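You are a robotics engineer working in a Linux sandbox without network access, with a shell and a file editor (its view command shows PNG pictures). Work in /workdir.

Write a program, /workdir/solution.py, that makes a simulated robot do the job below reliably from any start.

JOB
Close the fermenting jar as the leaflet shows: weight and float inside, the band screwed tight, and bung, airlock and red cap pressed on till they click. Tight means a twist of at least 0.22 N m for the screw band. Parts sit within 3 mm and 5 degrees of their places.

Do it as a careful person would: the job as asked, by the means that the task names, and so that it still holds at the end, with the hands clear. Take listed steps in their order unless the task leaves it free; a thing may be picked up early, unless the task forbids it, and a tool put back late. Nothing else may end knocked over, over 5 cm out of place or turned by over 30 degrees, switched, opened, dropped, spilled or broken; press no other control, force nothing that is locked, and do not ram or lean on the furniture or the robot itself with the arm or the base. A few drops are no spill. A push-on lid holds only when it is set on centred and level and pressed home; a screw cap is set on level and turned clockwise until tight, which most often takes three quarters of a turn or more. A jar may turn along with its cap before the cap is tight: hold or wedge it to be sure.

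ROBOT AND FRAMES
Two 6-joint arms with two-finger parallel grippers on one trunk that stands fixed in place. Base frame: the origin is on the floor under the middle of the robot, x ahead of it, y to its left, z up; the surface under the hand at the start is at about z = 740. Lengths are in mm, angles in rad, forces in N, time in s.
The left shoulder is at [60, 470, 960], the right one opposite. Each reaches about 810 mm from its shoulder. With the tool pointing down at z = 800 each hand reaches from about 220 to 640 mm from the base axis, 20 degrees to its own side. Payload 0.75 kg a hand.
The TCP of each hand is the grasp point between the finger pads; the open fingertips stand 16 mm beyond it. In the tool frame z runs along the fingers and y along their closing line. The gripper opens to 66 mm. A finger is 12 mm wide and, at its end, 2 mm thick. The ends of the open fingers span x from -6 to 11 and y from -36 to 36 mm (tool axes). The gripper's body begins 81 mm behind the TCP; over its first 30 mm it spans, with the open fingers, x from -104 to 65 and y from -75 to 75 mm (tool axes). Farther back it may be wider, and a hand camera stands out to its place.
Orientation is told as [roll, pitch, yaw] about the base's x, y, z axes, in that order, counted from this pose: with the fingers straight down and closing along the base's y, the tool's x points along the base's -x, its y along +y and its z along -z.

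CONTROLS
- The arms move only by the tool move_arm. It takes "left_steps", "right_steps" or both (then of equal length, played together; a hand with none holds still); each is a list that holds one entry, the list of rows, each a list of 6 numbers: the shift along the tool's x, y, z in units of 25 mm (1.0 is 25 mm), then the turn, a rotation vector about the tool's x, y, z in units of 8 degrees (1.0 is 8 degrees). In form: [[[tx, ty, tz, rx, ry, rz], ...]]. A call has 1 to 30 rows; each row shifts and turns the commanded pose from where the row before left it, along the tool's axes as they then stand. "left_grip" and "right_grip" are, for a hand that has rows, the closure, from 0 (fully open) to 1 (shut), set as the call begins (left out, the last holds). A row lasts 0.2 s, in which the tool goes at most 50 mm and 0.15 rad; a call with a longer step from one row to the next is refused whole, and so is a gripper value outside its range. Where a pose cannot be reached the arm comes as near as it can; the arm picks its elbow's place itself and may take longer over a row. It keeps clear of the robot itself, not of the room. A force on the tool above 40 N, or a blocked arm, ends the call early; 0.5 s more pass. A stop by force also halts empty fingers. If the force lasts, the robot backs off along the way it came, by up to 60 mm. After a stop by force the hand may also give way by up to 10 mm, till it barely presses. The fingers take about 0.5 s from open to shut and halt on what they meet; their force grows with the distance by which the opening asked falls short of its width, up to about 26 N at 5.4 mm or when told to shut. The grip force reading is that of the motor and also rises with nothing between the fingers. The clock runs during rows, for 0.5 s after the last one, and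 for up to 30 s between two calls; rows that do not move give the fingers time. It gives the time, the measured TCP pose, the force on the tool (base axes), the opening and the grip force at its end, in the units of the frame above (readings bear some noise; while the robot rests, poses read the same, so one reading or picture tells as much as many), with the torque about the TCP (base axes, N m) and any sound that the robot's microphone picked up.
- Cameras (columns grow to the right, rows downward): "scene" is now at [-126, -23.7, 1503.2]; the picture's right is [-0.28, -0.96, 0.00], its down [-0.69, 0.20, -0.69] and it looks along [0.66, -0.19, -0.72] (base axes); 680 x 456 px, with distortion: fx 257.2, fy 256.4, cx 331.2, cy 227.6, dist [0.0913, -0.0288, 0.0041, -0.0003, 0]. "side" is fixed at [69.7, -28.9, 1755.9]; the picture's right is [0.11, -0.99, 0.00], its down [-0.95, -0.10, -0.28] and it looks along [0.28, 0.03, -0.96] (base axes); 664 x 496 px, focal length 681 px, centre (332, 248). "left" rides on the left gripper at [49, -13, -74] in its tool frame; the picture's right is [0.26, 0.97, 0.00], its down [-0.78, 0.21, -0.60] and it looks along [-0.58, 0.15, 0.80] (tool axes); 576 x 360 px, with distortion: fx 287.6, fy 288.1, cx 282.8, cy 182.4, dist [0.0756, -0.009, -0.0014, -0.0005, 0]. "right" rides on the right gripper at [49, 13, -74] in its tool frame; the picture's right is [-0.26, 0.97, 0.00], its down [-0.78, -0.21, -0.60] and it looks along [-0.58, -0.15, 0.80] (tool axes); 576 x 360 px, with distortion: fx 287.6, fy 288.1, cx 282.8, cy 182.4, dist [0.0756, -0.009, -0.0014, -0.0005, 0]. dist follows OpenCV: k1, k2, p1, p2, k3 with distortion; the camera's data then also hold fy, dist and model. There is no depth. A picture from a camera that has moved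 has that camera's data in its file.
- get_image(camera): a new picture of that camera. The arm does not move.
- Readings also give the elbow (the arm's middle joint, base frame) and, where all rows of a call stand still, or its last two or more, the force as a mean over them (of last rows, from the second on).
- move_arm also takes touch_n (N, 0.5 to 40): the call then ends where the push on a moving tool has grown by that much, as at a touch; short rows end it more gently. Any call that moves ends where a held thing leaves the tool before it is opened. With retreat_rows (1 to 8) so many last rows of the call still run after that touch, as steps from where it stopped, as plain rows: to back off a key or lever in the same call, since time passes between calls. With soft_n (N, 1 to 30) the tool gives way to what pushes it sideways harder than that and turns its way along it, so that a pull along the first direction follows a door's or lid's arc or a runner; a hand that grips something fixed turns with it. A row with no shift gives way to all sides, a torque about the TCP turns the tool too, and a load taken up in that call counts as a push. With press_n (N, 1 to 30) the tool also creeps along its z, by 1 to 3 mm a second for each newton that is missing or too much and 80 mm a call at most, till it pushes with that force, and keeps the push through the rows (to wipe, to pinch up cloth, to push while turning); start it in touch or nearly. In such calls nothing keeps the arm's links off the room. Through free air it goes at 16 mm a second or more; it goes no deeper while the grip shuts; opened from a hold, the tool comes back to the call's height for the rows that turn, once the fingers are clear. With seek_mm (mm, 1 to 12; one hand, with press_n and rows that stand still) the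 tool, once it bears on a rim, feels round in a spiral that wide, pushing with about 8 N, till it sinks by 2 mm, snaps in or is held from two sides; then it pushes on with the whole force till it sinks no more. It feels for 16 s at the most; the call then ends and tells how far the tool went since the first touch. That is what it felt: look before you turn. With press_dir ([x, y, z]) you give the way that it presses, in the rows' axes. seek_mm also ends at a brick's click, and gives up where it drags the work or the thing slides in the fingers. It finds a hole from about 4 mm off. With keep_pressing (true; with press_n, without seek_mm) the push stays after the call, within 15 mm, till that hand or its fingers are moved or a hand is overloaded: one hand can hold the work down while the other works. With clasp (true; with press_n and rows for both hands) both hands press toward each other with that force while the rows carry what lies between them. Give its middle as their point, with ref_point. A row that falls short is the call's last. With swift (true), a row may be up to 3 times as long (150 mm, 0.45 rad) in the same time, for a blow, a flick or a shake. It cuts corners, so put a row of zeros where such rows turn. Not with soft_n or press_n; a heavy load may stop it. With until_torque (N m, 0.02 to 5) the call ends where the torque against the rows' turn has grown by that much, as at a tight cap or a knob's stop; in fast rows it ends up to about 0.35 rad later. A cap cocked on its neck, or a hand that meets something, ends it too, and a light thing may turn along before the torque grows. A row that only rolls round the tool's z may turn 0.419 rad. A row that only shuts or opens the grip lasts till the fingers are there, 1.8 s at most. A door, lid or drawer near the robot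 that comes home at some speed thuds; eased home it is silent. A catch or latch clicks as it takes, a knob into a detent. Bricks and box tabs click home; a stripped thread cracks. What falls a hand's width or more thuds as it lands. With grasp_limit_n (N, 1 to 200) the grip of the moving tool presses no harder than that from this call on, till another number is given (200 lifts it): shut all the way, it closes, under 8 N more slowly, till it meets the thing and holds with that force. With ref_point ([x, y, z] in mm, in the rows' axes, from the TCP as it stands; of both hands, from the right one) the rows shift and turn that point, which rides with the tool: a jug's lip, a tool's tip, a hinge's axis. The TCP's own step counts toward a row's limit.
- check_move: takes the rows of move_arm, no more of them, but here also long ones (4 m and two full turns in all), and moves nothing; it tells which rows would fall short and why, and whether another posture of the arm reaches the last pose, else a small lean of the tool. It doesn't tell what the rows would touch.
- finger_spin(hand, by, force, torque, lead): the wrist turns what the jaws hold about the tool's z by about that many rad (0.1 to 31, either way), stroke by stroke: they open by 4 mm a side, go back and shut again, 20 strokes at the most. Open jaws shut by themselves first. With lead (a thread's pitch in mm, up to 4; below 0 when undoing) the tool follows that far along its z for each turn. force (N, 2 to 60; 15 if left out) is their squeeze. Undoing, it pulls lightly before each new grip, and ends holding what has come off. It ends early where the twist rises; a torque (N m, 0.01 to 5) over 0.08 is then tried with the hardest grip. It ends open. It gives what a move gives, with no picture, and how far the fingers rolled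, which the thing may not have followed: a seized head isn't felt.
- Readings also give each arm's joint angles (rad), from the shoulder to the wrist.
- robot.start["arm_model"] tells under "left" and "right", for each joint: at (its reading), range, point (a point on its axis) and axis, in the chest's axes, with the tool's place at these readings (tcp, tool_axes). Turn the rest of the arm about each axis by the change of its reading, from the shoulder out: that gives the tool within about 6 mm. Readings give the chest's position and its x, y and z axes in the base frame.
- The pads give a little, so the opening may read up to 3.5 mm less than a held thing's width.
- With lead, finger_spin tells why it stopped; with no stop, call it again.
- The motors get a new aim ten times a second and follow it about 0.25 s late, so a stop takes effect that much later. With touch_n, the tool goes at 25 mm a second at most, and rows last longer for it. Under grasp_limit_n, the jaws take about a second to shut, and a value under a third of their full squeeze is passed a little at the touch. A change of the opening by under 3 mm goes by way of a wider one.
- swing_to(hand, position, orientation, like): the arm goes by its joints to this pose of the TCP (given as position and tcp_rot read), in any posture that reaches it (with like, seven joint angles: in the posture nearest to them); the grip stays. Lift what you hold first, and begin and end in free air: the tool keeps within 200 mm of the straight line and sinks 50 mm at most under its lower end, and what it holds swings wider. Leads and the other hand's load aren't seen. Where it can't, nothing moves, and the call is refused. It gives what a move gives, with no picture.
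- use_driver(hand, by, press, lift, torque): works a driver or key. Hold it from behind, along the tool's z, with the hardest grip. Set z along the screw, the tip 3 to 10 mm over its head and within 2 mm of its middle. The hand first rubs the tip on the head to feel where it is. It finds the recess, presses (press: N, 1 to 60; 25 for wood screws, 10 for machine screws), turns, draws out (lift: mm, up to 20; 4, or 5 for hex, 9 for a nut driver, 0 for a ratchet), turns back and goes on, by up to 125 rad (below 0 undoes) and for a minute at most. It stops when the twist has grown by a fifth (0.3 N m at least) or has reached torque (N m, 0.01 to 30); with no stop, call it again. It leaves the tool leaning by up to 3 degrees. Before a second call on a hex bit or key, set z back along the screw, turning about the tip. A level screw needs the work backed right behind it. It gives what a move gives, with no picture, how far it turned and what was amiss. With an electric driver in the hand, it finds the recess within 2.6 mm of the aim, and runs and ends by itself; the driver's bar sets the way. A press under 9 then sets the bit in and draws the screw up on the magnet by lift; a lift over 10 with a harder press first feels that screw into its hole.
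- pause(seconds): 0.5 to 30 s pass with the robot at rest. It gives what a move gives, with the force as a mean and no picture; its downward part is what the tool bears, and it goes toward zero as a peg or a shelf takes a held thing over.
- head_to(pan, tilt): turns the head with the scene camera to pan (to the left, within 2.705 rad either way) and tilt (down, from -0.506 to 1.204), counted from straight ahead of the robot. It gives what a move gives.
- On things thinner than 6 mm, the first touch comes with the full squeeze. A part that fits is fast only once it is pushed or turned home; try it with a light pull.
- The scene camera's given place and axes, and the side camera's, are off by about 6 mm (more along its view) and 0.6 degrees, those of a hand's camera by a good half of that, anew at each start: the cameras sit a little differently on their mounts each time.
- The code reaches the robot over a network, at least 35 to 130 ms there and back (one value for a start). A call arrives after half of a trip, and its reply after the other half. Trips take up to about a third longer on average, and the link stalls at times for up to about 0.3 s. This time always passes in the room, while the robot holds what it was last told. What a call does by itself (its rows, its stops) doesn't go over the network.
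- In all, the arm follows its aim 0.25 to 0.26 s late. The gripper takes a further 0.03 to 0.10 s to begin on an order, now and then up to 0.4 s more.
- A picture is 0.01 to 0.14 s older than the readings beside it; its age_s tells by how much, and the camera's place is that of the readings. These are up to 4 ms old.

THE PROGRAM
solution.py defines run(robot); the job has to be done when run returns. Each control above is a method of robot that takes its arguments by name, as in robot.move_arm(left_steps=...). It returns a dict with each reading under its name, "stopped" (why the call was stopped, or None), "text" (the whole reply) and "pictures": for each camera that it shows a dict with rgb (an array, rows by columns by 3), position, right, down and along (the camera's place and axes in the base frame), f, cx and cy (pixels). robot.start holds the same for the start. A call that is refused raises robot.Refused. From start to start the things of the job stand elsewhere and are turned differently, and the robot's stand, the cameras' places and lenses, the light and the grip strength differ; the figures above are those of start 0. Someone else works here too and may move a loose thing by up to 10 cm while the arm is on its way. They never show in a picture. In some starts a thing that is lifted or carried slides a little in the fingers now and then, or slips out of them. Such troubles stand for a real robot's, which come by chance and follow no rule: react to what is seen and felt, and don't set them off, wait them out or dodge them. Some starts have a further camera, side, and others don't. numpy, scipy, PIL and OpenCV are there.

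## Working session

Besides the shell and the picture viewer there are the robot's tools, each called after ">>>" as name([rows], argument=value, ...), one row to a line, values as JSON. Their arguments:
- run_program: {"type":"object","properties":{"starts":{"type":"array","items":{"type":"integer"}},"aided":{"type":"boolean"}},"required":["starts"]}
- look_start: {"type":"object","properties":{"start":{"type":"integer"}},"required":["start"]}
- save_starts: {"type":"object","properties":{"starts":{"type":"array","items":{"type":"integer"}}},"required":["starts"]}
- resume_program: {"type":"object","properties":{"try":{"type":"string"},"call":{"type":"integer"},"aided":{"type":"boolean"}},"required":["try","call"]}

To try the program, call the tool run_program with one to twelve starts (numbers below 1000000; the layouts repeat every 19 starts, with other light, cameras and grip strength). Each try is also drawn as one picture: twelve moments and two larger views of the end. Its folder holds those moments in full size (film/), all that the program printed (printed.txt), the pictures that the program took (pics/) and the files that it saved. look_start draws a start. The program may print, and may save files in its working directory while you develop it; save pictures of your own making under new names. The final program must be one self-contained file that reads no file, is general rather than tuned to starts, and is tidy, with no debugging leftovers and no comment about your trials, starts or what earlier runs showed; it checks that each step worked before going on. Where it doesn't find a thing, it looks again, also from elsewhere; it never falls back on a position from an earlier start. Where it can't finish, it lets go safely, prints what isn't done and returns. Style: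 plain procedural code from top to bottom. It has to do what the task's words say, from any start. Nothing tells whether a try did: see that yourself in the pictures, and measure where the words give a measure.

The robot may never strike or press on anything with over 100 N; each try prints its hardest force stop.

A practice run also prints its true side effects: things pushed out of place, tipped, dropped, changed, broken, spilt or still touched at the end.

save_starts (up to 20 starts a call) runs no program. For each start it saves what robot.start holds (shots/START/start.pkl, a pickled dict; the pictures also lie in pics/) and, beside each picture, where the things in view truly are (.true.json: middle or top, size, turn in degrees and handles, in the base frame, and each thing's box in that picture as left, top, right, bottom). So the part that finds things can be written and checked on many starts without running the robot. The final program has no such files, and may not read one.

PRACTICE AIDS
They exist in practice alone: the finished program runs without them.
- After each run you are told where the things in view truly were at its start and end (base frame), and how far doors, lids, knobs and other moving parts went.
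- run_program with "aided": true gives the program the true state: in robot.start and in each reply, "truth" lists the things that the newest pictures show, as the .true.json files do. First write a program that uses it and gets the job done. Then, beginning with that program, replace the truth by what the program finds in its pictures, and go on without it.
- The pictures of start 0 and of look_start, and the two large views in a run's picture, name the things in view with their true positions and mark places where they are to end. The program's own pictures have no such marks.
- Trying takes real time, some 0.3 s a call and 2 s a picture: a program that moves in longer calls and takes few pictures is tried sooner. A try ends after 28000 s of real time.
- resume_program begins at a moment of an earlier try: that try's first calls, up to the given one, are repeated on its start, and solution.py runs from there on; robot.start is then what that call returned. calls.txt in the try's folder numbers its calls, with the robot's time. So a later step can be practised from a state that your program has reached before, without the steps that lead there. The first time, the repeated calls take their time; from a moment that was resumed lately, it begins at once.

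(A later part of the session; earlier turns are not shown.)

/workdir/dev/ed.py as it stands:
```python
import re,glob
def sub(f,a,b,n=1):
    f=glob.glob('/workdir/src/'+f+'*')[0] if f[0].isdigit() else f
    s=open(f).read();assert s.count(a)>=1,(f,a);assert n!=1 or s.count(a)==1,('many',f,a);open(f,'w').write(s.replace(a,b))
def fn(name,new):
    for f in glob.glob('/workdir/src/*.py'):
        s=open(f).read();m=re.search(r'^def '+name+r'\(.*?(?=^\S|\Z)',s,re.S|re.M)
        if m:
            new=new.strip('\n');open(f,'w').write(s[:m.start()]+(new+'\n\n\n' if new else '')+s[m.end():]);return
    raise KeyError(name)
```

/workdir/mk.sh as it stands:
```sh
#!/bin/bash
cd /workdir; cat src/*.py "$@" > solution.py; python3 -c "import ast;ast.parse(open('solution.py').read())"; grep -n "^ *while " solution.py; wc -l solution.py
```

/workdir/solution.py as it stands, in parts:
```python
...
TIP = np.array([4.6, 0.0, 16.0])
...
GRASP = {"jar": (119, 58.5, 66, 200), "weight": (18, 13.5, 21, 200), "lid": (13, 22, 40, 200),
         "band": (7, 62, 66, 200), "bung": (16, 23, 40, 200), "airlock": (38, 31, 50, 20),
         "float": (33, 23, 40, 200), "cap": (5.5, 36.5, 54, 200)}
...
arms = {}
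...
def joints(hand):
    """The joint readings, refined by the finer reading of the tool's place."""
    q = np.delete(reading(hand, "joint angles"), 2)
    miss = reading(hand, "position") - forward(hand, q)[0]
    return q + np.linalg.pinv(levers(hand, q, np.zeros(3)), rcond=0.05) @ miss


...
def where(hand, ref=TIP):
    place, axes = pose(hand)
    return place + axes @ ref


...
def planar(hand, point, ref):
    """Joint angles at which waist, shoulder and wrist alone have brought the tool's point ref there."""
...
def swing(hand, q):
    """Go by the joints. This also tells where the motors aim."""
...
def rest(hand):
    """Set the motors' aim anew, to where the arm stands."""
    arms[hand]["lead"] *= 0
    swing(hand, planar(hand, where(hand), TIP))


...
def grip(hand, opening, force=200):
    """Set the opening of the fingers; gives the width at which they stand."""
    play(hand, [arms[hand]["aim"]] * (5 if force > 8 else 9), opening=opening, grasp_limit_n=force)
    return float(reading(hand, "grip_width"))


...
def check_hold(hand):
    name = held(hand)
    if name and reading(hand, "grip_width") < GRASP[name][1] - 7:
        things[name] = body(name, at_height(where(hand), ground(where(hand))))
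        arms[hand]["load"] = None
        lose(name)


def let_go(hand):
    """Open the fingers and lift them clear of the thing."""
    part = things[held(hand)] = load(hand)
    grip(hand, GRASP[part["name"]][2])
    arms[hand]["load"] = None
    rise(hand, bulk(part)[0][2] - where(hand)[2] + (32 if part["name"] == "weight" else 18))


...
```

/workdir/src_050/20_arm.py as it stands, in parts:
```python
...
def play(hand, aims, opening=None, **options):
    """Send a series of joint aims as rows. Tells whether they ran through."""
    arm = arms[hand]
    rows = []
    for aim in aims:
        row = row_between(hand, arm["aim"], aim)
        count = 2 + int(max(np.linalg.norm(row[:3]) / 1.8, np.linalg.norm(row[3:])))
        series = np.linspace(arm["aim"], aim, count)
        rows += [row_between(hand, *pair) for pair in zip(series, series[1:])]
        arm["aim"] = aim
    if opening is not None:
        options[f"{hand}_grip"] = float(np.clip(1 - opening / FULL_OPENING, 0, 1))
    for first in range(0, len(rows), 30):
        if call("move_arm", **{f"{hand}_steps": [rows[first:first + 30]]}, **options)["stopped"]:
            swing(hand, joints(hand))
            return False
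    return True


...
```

```bash
cd /workdir && python3 - <<'E'
exec(open('dev/ed.py').read())
sub('20','''    swing(hand, planar(hand, where(hand), TIP))
''','''    swing(hand, joints(hand))
''')
sub('80','''    grip(hand, GRASP[part["name"]][2])
    arms[hand]["load"] = None
''','''    arms[hand]["load"] = None
    grip(hand, GRASP[part["name"]][2])
''')
E
./mk.sh dev/wrap.py && timeout 500 python3 dev/dry.py 5 2>&1 | tail -3; ./mk.sh; grep -n "truth\|open(\|pickle" solution.py
```

```text
1701 solution.py
5 ['cap'] 224 373
1613 solution.py
```

>>> run_program(starts=[404,405,406,407,408,409,410,411,412,413,414,415])

```text
start 404: the program ran to its end; ended at 672 s after 462 calls; force stops 0; side effects: none; picture: runs/051_start404/film.png
truly, at the start (base frame, mm): fermenting jar middle [434.0, 244.0, 807.0], turned 171.0 degrees; pickling weight middle [345.0, -95.0, 771.0], turned -89.0 degrees; airlock lid middle [425.0, -93.0, 767.0], turned -89.0 degrees; airlock float middle [341.0, -155.0, 779.0], turned -89.0 degrees; screw band middle [422.0, -178.0, 767.0], turned -89.0 degrees; rubber bung middle [291.0, -12.0, 752.0], turned -144.0 degrees; airlock middle [436.0, 142.0, 778.0], turned 38.0 degrees; airlock cap middle [349.0, -268.0, 764.0], turned -89.0 degrees; fermenting jar leaflet middle [667.0, 113.0, 873.0], turned -107.0 degrees; airlock parts board middle [387.0, -179.0, 749.0], turned -89.0 degrees
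truly, at the end (base frame, mm): fermenting jar middle [337.0, 74.0, 807.0], turned 132.0 degrees; pickling weight middle [338.0, 75.0, 852.0], turned -93.0 degrees; airlock lid middle [337.0, 74.0, 878.0], turned -86.0 degrees; airlock float middle [338.0, 76.0, 937.0], turned -84.0 degrees; screw band middle [337.0, 74.0, 871.0], turned -175.0 degrees; rubber bung middle [337.0, 74.0, 887.0], turned -143.0 degrees; airlock middle [337.0, 74.0, 925.0], turned 22.0 degrees; airlock cap middle [337.0, 73.0, 962.0], turned -60.0 degrees; airlock parts board middle [387.0, -179.0, 749.0], turned -89.0 degrees; shipping label middle [495.0, 720.0, 815.0], turned -90.0 degrees; label feeder middle [521.0, 720.0, 777.0], turned -90.0 degrees
Trouble: the float is not where it should be

start 405: the program ran to its end; ended at 617 s after 443 calls; force stops 0; side effects: none; picture: runs/051_start405/film.png
truly, at the start (base frame, mm): fermenting jar middle [432.0, 89.0, 807.0], turned 116.0 degrees; pickling weight middle [334.0, -116.0, 771.0], turned -101.0 degrees; airlock lid middle [413.0, -131.0, 767.0], turned -101.0 degrees; airlock float middle [318.0, -174.0, 779.0], turned -101.0 degrees; screw band middle [391.0, -214.0, 767.0], turned -101.0 degrees; rubber bung middle [359.0, -397.0, 752.0], turned -70.0 degrees; airlock middle [473.0, -23.0, 778.0], turned -92.0 degrees; airlock cap middle [301.0, -285.0, 764.0], turned -101.0 degrees; airlock parts board middle [357.0, -207.0, 749.0], turned -101.0 degrees; fermenting jar leaflet middle [630.0, 89.0, 873.0], turned -82.0 degrees
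truly, at the end (base frame, mm): fermenting jar middle [400.0, 69.0, 807.0], turned 101.0 degrees; pickling weight middle [400.0, 69.0, 852.0], turned -93.0 degrees; airlock lid middle [399.0, 69.0, 878.0], turned -99.0 degrees; airlock float middle [399.0, 69.0, 937.0], turned -92.0 degrees; screw band middle [400.0, 69.0, 871.0], turned 172.0 degrees; rubber bung middle [399.0, 69.0, 887.0], turned -25.0 degrees; airlock middle [399.0, 69.0, 925.0], turned -82.0 degrees; airlock cap middle [400.0, 69.0, 962.0], turned -80.0 degrees; shipping label middle [495.0, 670.0, 815.0], turned -90.0 degrees; airlock parts board middle [357.0, -207.0, 749.0], turned -101.0 degrees; label feeder middle [521.0, 670.0, 777.0], turned -90.0 degrees

start 406: the program ran to its end; ended at 674 s after 451 calls; force stops 0; side effects: none; picture: runs/051_start406/film.png
truly, at the start (base frame, mm): fermenting jar middle [467.0, 196.0, 807.0], turned 45.0 degrees; pickling weight middle [331.0, 37.0, 771.0], turned -81.0 degrees; airlock lid middle [410.0, 49.0, 767.0], turned -81.0 degrees; airlock float middle [335.0, -23.0, 779.0], turned -81.0 degrees; screw band middle [418.0, -36.0, 767.0], turned -81.0 degrees; rubber bung middle [533.0, 23.0, 752.0], turned -142.0 degrees; airlock middle [560.0, -243.0, 778.0], turned 170.0 degrees; airlock cap middle [357.0, -134.0, 764.0], turned -81.0 degrees; airlock parts board middle [383.0, -41.0, 749.0], turned -81.0 degrees; fermenting jar leaflet middle [680.0, 204.0, 873.0], turned -85.0 degrees
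truly, at the end (base frame, mm): fermenting jar middle [338.0, 188.0, 807.0], turned 17.0 degrees; pickling weight middle [337.0, 188.0, 852.0], turned -83.0 degrees; airlock lid middle [338.0, 189.0, 878.0], turned -91.0 degrees; airlock float middle [336.0, 188.0, 937.0], turned -65.0 degrees; screw band middle [338.0, 188.0, 871.0], turned 174.0 degrees; rubber bung middle [338.0, 189.0, 887.0], turned -145.0 degrees; airlock middle [338.0, 189.0, 925.0], turned -146.0 degrees; airlock cap middle [338.0, 188.0, 962.0], turned -62.0 degrees

start 407: the program ran to its end; ended at 640 s after 426 calls; force stops 0; side effects: none; picture: runs/051_start407/film.png
truly, at the start (base frame, mm): fermenting jar middle [403.0, 103.0, 807.0], turned 56.0 degrees; pickling weight middle [325.0, -20.0, 771.0], turned -91.0 degrees; airlock lid middle [404.0, -22.0, 767.0], turned -91.0 degrees; airlock float middle [318.0, -79.0, 779.0], turned -91.0 degrees; screw band middle [397.0, -106.0, 767.0], turned -91.0 degrees; rubber bung middle [508.0, -113.0, 752.0], turned -28.0 degrees; airlock middle [485.0, -299.0, 778.0], turned 49.0 degrees; airlock cap middle [320.0, -193.0, 764.0], turned -91.0 degrees; airlock parts board middle [362.0, -106.0, 749.0], turned -91.0 degrees; fermenting jar leaflet middle [711.0, 171.0, 873.0], turned -106.0 degrees
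truly, at the end (base frame, mm): fermenting jar middle [404.0, 104.0, 807.0], turned 51.0 degrees; pickling weight middle [405.0, 104.0, 852.0], turned -80.0 degrees; airlock lid middle [404.0, 105.0, 878.0], turned -92.0 degrees; airlock float middle [405.0, 105.0, 937.0], turned -88.0 degrees; screw band middle [404.0, 104.0, 871.0], turned -176.0 degrees; rubber bung middle [404.0, 105.0, 887.0], turned -8.0 degrees; airlock middle [404.0, 105.0, 925.0], turned 86.0 degrees; airlock cap middle [404.0, 105.0, 962.0], turned -79.0 degrees; shipping label middle [545.0, 720.0, 815.0], turned -90.0 degrees; airlock parts board middle [362.0, -106.0, 749.0], turned -91.0 degrees
Trouble: the float is not where it should be

start 408: the program ran to its end; ended at 675 s after 484 calls; force stops 0; side effects: none; picture: runs/051_start408/film.png
truly, at the start (base frame, mm): fermenting jar middle [357.0, 11.0, 807.0], turned -113.0 degrees; pickling weight middle [390.0, -125.0, 771.0], turned -90.0 degrees; airlock lid middle [470.0, -125.0, 767.0], turned -90.0 degrees; airlock float middle [385.0, -185.0, 779.0], turned -90.0 degrees; screw band middle [465.0, -210.0, 767.0], turned -90.0 degrees; rubber bung middle [390.0, -235.0, 758.0], turned -90.0 degrees; airlock middle [293.0, -260.0, 778.0], turned 119.0 degrees; airlock cap middle [390.0, -298.0, 764.0], turned -90.0 degrees; airlock parts board middle [430.0, -210.0, 749.0], turned -90.0 degrees; fermenting jar leaflet middle [752.0, 81.0, 873.0], turned -104.0 degrees
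truly, at the end (base frame, mm): fermenting jar middle [365.0, 39.0, 807.0], turned -121.0 degrees; pickling weight middle [366.0, 40.0, 852.0], turned -87.0 degrees; airlock lid middle [365.0, 39.0, 878.0], turned -82.0 degrees; airlock float middle [366.0, 39.0, 937.0], turned -72.0 degrees; screw band middle [365.0, 39.0, 871.0], turned -169.0 degrees; rubber bung middle [365.0, 39.0, 887.0], turned -61.0 degrees; airlock middle [365.0, 39.0, 925.0], turned 138.0 degrees; airlock cap middle [365.0, 39.0, 962.0], turned -57.0 degrees; airlock parts board middle [430.0, -210.0, 749.0], turned -90.0 degrees; shipping label middle [545.0, 670.0, 815.0], turned -90.0 degrees; label feeder middle [571.0, 670.0, 777.0], turned -90.0 degrees

start 409: the program ran to its end; ended at 678 s after 469 calls; force stops 0; side effects: none; picture: runs/051_start409/film.png
truly, at the start (base frame, mm): fermenting jar middle [479.0, 200.0, 807.0], turned -86.0 degrees; pickling weight middle [303.0, -17.0, 771.0], turned -88.0 degrees; airlock lid middle [383.0, -14.0, 767.0], turned -88.0 degrees; airlock float middle [300.0, -77.0, 779.0], turned -88.0 degrees; screw band middle [381.0, -100.0, 767.0], turned -88.0 degrees; rubber bung middle [512.0, -67.0, 752.0], turned -26.0 degrees; airlock middle [518.0, -174.0, 778.0], turned 176.0 degrees; airlock cap middle [309.0, -190.0, 764.0], turned -88.0 degrees; airlock parts board middle [346.0, -101.0, 749.0], turned -88.0 degrees; fermenting jar leaflet middle [698.0, 256.0, 873.0], turned -78.0 degrees
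truly, at the end (base frame, mm): fermenting jar middle [404.0, 91.0, 807.0], turned -118.0 degrees; pickling weight middle [404.0, 91.0, 852.0], turned -86.0 degrees; airlock lid middle [404.0, 91.0, 878.0], turned -101.0 degrees; airlock float middle [404.0, 90.0, 937.0], turned -69.0 degrees; screw band middle [404.0, 91.0, 871.0], turned 172.0 degrees; rubber bung middle [404.0, 91.0, 887.0], turned -10.0 degrees; airlock middle [404.0, 91.0, 925.0], turned -158.0 degrees; airlock cap middle [404.0, 91.0, 962.0], turned -75.0 degrees; shipping label middle [495.0, 770.0, 815.0], turned -90.0 degrees

start 410: the program ran to its end; ended at 661 s after 465 calls; force stops 0; side effects: none; picture: runs/051_start410/film.png
truly, at the start (base frame, mm): fermenting jar middle [396.0, 228.0, 807.0], turned -142.0 degrees; pickling weight middle [305.0, -115.0, 771.0], turned -79.0 degrees; airlock lid middle [384.0, -101.0, 767.0], turned -79.0 degrees; airlock float middle [311.0, -175.0, 779.0], turned -79.0 degrees; screw band middle [395.0, -185.0, 767.0], turned -79.0 degrees; rubber bung middle [292.0, -9.0, 752.0], turned -149.0 degrees; airlock middle [420.0, -2.0, 778.0], turned -173.0 degrees; airlock cap middle [337.0, -285.0, 764.0], turned -79.0 degrees; airlock parts board middle [360.0, -191.0, 749.0], turned -79.0 degrees; fermenting jar leaflet middle [620.0, 142.0, 873.0], turned -81.0 degrees
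truly, at the end (base frame, mm): fermenting jar middle [326.0, 100.0, 807.0], turned -179.0 degrees; pickling weight middle [326.0, 100.0, 852.0], turned -86.0 degrees; airlock lid middle [327.0, 101.0, 878.0], turned -82.0 degrees; airlock float middle [328.0, 103.0, 937.0], turned -59.0 degrees; screw band middle [326.0, 100.0, 871.0], turned -170.0 degrees; rubber bung middle [327.0, 101.0, 887.0], turned -147.0 degrees; airlock middle [327.0, 101.0, 925.0], turned -158.0 degrees; airlock cap middle [327.0, 100.0, 962.0], turned -48.0 degrees; airlock parts board middle [360.0, -191.0, 749.0], turned -79.0 degrees; shipping label middle [445.0, 720.0, 815.0], turned -90.0 degrees; label feeder middle [471.0, 720.0, 777.0], turned -90.0 degrees
Trouble: the float is not where it should be

start 411: the program ran to its end; ended at 620 s after 438 calls; force stops 0; side effects: none; picture: runs/051_start411/film.png
truly, at the start (base frame, mm): fermenting jar middle [440.0, 88.0, 807.0], turned 105.0 degrees; pickling weight middle [306.0, -82.0, 771.0], turned -79.0 degrees; airlock lid middle [384.0, -66.0, 767.0], turned -79.0 degrees; airlock float middle [313.0, -142.0, 779.0], turned -79.0 degrees; screw band middle [396.0, -151.0, 767.0], turned -79.0 degrees; rubber bung middle [559.0, -95.0, 752.0], turned 96.0 degrees; airlock middle [569.0, -13.0, 778.0], turned -79.0 degrees; airlock cap middle [340.0, -252.0, 764.0], turned -79.0 degrees; airlock parts board middle [362.0, -158.0, 749.0], turned -79.0 degrees
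truly, at the end (base frame, mm): fermenting jar middle [399.0, 55.0, 807.0], turned 92.0 degrees; pickling weight middle [399.0, 55.0, 852.0], turned -71.0 degrees; airlock lid middle [399.0, 56.0, 878.0], turned -81.0 degrees; airlock float middle [399.0, 55.0, 937.0], turned -64.0 degrees; screw band middle [399.0, 55.0, 871.0], turned -169.0 degrees; rubber bung middle [399.0, 56.0, 887.0], turned 117.0 degrees; airlock middle [399.0, 56.0, 925.0], turned -65.0 degrees; airlock cap middle [399.0, 56.0, 962.0], turned -59.0 degrees; airlock parts board middle [362.0, -158.0, 749.0], turned -79.0 degrees; shipping label middle [545.0, 720.0, 815.0], turned -90.0 degrees

start 412: the program ran to its end; ended at 711 s after 498 calls; force stops 0; side effects: none; picture: runs/051_start412/film.png
truly, at the start (base frame, mm): fermenting jar middle [395.0, 173.0, 807.0], turned 71.0 degrees; pickling weight middle [332.0, -17.0, 771.0], turned -101.0 degrees; airlock lid middle [411.0, -32.0, 767.0], turned -101.0 degrees; airlock float middle [316.0, -76.0, 779.0], turned -101.0 degrees; screw band middle [390.0, -115.0, 767.0], turned -101.0 degrees; rubber bung middle [538.0, 152.0, 752.0], turned -97.0 degrees; airlock middle [564.0, -270.0, 778.0], turned -168.0 degrees; airlock cap middle [301.0, -188.0, 764.0], turned -101.0 degrees; airlock parts board middle [356.0, -108.0, 749.0], turned -101.0 degrees
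truly, at the end (base frame, mm): fermenting jar middle [335.0, 125.0, 807.0], turned 46.0 degrees; pickling weight middle [335.0, 125.0, 852.0], turned -114.0 degrees; airlock lid middle [335.0, 126.0, 878.0], turned -123.0 degrees; airlock float middle [336.0, 125.0, 937.0], turned -83.0 degrees; screw band middle [335.0, 125.0, 871.0], turned 153.0 degrees; rubber bung middle [335.0, 126.0, 887.0], turned -119.0 degrees; airlock middle [335.0, 126.0, 925.0], turned -125.0 degrees; airlock cap middle [335.0, 126.0, 962.0], turned -73.0 degrees; shipping label middle [545.0, 720.0, 815.0], turned -90.0 degrees; airlock parts board middle [356.0, -108.0, 749.0], turned -101.0 degrees
Trouble: the weight is not where it should be

start 413: the program ran to its end; ended at 611 s after 439 calls; force stops 0; side effects: none; picture: runs/051_start413/film.png
truly, at the start (base frame, mm): fermenting jar middle [377.0, 96.0, 807.0], turned 91.0 degrees; pickling weight middle [335.0, -113.0, 771.0], turned -90.0 degrees; airlock lid middle [415.0, -114.0, 767.0], turned -90.0 degrees; airlock float middle [330.0, -173.0, 779.0], turned -90.0 degrees; screw band middle [410.0, -199.0, 767.0], turned -90.0 degrees; rubber bung middle [551.0, -110.0, 752.0], turned 107.0 degrees; airlock middle [455.0, 47.0, 778.0], turned -80.0 degrees; airlock cap middle [334.0, -286.0, 764.0], turned -90.0 degrees; airlock parts board middle [375.0, -199.0, 749.0], turned -90.0 degrees
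truly, at the end (base frame, mm): fermenting jar middle [338.0, 95.0, 807.0], turned 77.0 degrees; pickling weight middle [338.0, 95.0, 852.0], turned -90.0 degrees; airlock lid middle [338.0, 95.0, 878.0], turned -82.0 degrees; airlock float middle [338.0, 95.0, 937.0], turned -74.0 degrees; screw band middle [338.0, 95.0, 871.0], turned -170.0 degrees; rubber bung middle [338.0, 95.0, 887.0], turned 134.0 degrees; airlock middle [338.0, 95.0, 925.0], turned -71.0 degrees; airlock cap middle [338.0, 95.0, 962.0], turned -63.0 degrees; airlock parts board middle [375.0, -199.0, 749.0], turned -90.0 degrees; shipping label middle [545.0, 720.0, 815.0], turned -90.0 degrees

start 414: the program ran to its end; ended at 594 s after 419 calls; force stops 0; side effects: none; picture: runs/051_start414/film.png
truly, at the start (base frame, mm): fermenting jar middle [415.0, 114.0, 807.0], turned 130.0 degrees; pickling weight middle [288.0, -57.0, 771.0], turned -88.0 degrees; airlock lid middle [367.0, -54.0, 767.0], turned -88.0 degrees; airlock float middle [285.0, -117.0, 779.0], turned -88.0 degrees; screw band middle [366.0, -139.0, 767.0], turned -88.0 degrees; rubber bung middle [316.0, 175.0, 752.0], turned 69.0 degrees; airlock middle [523.0, -109.0, 778.0], turned -57.0 degrees; airlock cap middle [295.0, -230.0, 764.0], turned -88.0 degrees; airlock parts board middle [331.0, -140.0, 749.0], turned -88.0 degrees; fermenting jar leaflet middle [669.0, 217.0, 873.0], turned -96.0 degrees
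truly, at the end (base frame, mm): fermenting jar middle [402.0, 88.0, 807.0], turned 119.0 degrees; pickling weight middle [401.0, 88.0, 852.0], turned -75.0 degrees; airlock lid middle [402.0, 88.0, 878.0], turned -89.0 degrees; airlock float middle [402.0, 88.0, 937.0], turned -67.0 degrees; screw band middle [402.0, 88.0, 871.0], turned -179.0 degrees; rubber bung middle [402.0, 88.0, 887.0], turned 66.0 degrees; airlock middle [402.0, 88.0, 925.0], turned -34.0 degrees; airlock cap middle [402.0, 88.0, 962.0], turned -75.0 degrees; shipping label middle [495.0, 720.0, 815.0], turned -90.0 degrees; airlock parts board middle [331.0, -140.0, 749.0], turned -88.0 degrees; label feeder middle [521.0, 720.0, 777.0], turned -90.0 degrees

start 415: the program ran to its end; ended at 644 s after 445 calls; force stops 0; side effects: none; picture: runs/051_start415/film.png
truly, at the start (base frame, mm): fermenting jar middle [495.0, 36.0, 807.0], turned -127.0 degrees; pickling weight middle [290.0, -18.0, 771.0], turned -90.0 degrees; airlock lid middle [370.0, -18.0, 767.0], turned -90.0 degrees; airlock float middle [284.0, -78.0, 779.0], turned -90.0 degrees; screw band middle [364.0, -103.0, 767.0], turned -90.0 degrees; rubber bung middle [479.0, -71.0, 752.0], turned 22.0 degrees; airlock middle [360.0, -388.0, 778.0], turned -85.0 degrees; airlock cap middle [289.0, -191.0, 764.0], turned -90.0 degrees; airlock parts board middle [329.0, -103.0, 749.0], turned -90.0 degrees; fermenting jar leaflet middle [700.0, 206.0, 873.0], turned -77.0 degrees
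truly, at the end (base frame, mm): fermenting jar middle [364.0, 90.0, 807.0], turned -142.0 degrees; pickling weight middle [363.0, 90.0, 852.0], turned -101.0 degrees; airlock lid middle [364.0, 90.0, 878.0], turned -95.0 degrees; airlock float middle [364.0, 91.0, 937.0], turned -71.0 degrees; screw band middle [364.0, 90.0, 871.0], turned 173.0 degrees; rubber bung middle [364.0, 90.0, 887.0], turned 40.0 degrees; airlock middle [364.0, 90.0, 925.0], turned -39.0 degrees; airlock cap middle [364.0, 90.0, 962.0], turned -30.0 degrees; shipping label middle [495.0, 720.0, 815.0], turned -90.0 degrees; label feeder middle [521.0, 720.0, 777.0], turned -90.0 degrees; airlock parts board middle [329.0, -103.0, 749.0], turned -90.0 degrees
Trouble: the cap is not where it should be
```

View /workdir/runs/051_start410/film.png

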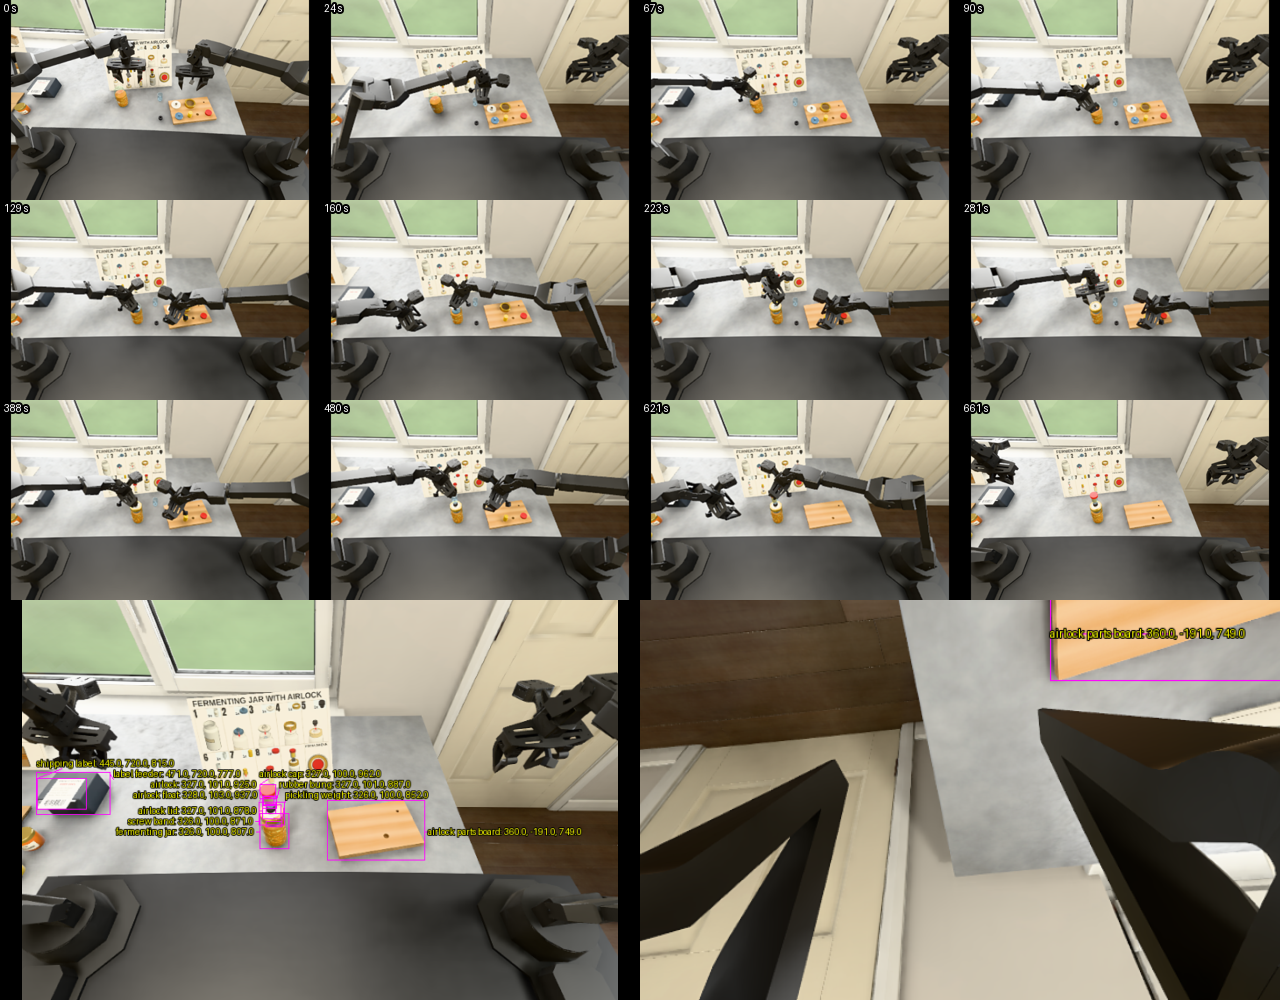

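```bash
cd /workdir && cp -r src src_051 && cp solution.py solution_051.py; ls runs/051_start410 runs/051_start410/film; for s in 404 407 410 412 415; do cat runs/051_start$s/printed.txt; ls runs/051_start$s/pics | grep png | tail -42 | tr '\n' ' ' | sed 's/.png//g; s/_left/L/g; s/_right/R/g'; echo; done
```

```text
runs/051_start410:
calls.txt
film
film.png
pics
printed.txt
solution.py

runs/051_start410/film:
00_0s.png
01_24s.png
02_67s.png
03_90s.png
04_129s.png
05_160s.png
06_223s.png
07_281s.png
08_388s.png
09_480s.png
10_621s.png
11_661s.png
Trouble: the float is not where it should be
295L 307R 308L 311L 312R 326L 329L 343L 344R 351L 352R 361L 362R 365L 366R 384L 389L 392R 397R 401R 410R 411L 415R 416L 431R 432L 436R 438R 448R 449L 453R 454L 466R 467L 478R 479L 488R 489L 496R 497L 501L 502R 
Trouble: the float is not where it should be
259R 263R 268R 276R 277L 283R 284L 293R 294L 298L 299R 318R 322R 336R 337L 342R 343L 353R 354L 358L 359R 374L 378L 382R 386R 389R 401R 402L 406R 407L 422R 423L 428R 431R 439R 440L 445R 446L 456R 457L 460L 461R 
Trouble: the float is not where it should be
267R 270R 282R 283L 287R 288L 303R 304L 307L 308R 332R 335R 348R 349L 354R 355L 372R 373L 377L 378R 402L 405L 409L 412R 418R 422R 431R 432L 441R 442L 457R 458L 463R 466R 474R 475L 479R 480L 496R 497L 500L 501R 
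Trouble: the weight is not where it should be
309L 310R 313L 315L 324L 325R 329L 330R 339L 340R 342L 343R 361R 364R 380R 381L 388R 389L 409R 410L 415L 416R 442L 445L 455L 456R 461L 462R 469L 470R 480L 481R 486R 498R 514R 515L 519R 520L 526R 527L 530L 531R 
Trouble: the cap is not where it should be
280R 283R 285R 297R 298L 302R 303L 310R 311L 316L 317R 332R 336R 350R 351L 357R 358L 373R 374L 378L 379R 398L 402L 410L 411R 415L 416R 428L 429R 434R 442L 445R 450R 453R 463R 464L 468R 469L 476R 477L 480L 481R 
```

```bash
cd /workdir && python3 - <<'E'
import cv2,numpy as np
L=[('404','384_left'),('407','374_left'),('410','402_left'),('410','405_left'),('415','434_right'),('415','442_left')]
ims=[cv2.putText(cv2.imread(f'runs/051_start{s}/pics/{p}.png'),s+' '+p,(5,20),0,0.7,(0,0,255),2) for s,p in L]
cv2.imwrite('v/a.png',np.vstack([np.hstack(ims[i:i+2]) for i in (0,2,4)]))
E
sed -n '380,392p' runs/051_start404/calls.txt; ls runs/051_start412/pics | grep png | head -50 | tr '\n' ' ' | sed 's/.png//g; s/_left/L/g; s/_right/R/g'
```

```text
380 564.0 s move_arm
381 565.2 s move_arm
382 566.5 s move_arm
383 568.7 s move_arm
384 570.1 s move_arm
385 572.1 s move_arm
386 572.2 s get_image
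387 572.3 s get_image
388 575.8 s move_arm
389 578.4 s move_arm
390 580.0 s pause
391 580.1 s get_image
392 581.8 s move_arm
000L 000R 000_scene 000_side 004_scene 007L 009L 012L 014L 017L 019L 023R 026R 028R 031R 033R 036R 040L 068L 074L 078R 083L 086L 105L 106R 111L 112R 137L 138R 143L 145L 158L 159R 163L 164R 176L 177R 180R 185R 197R 198L 203R 204L 220R 221L 225L 226R 271L 272R 309L 
```

View /workdir/v/a.png

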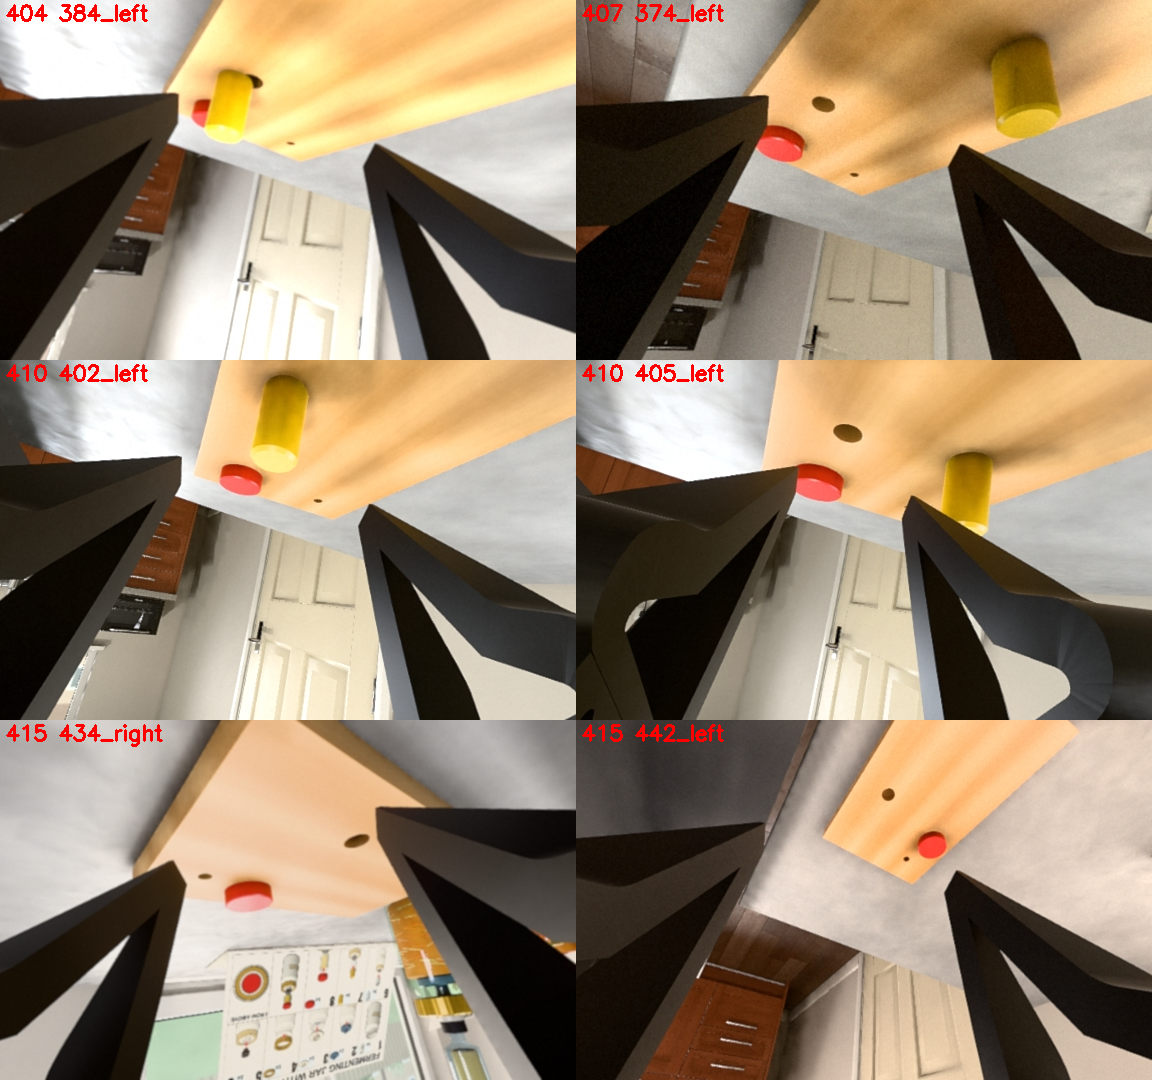

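```bash
cd /workdir && ./mk.sh dev/wrap.py
```

```text
1701 solution.py
```

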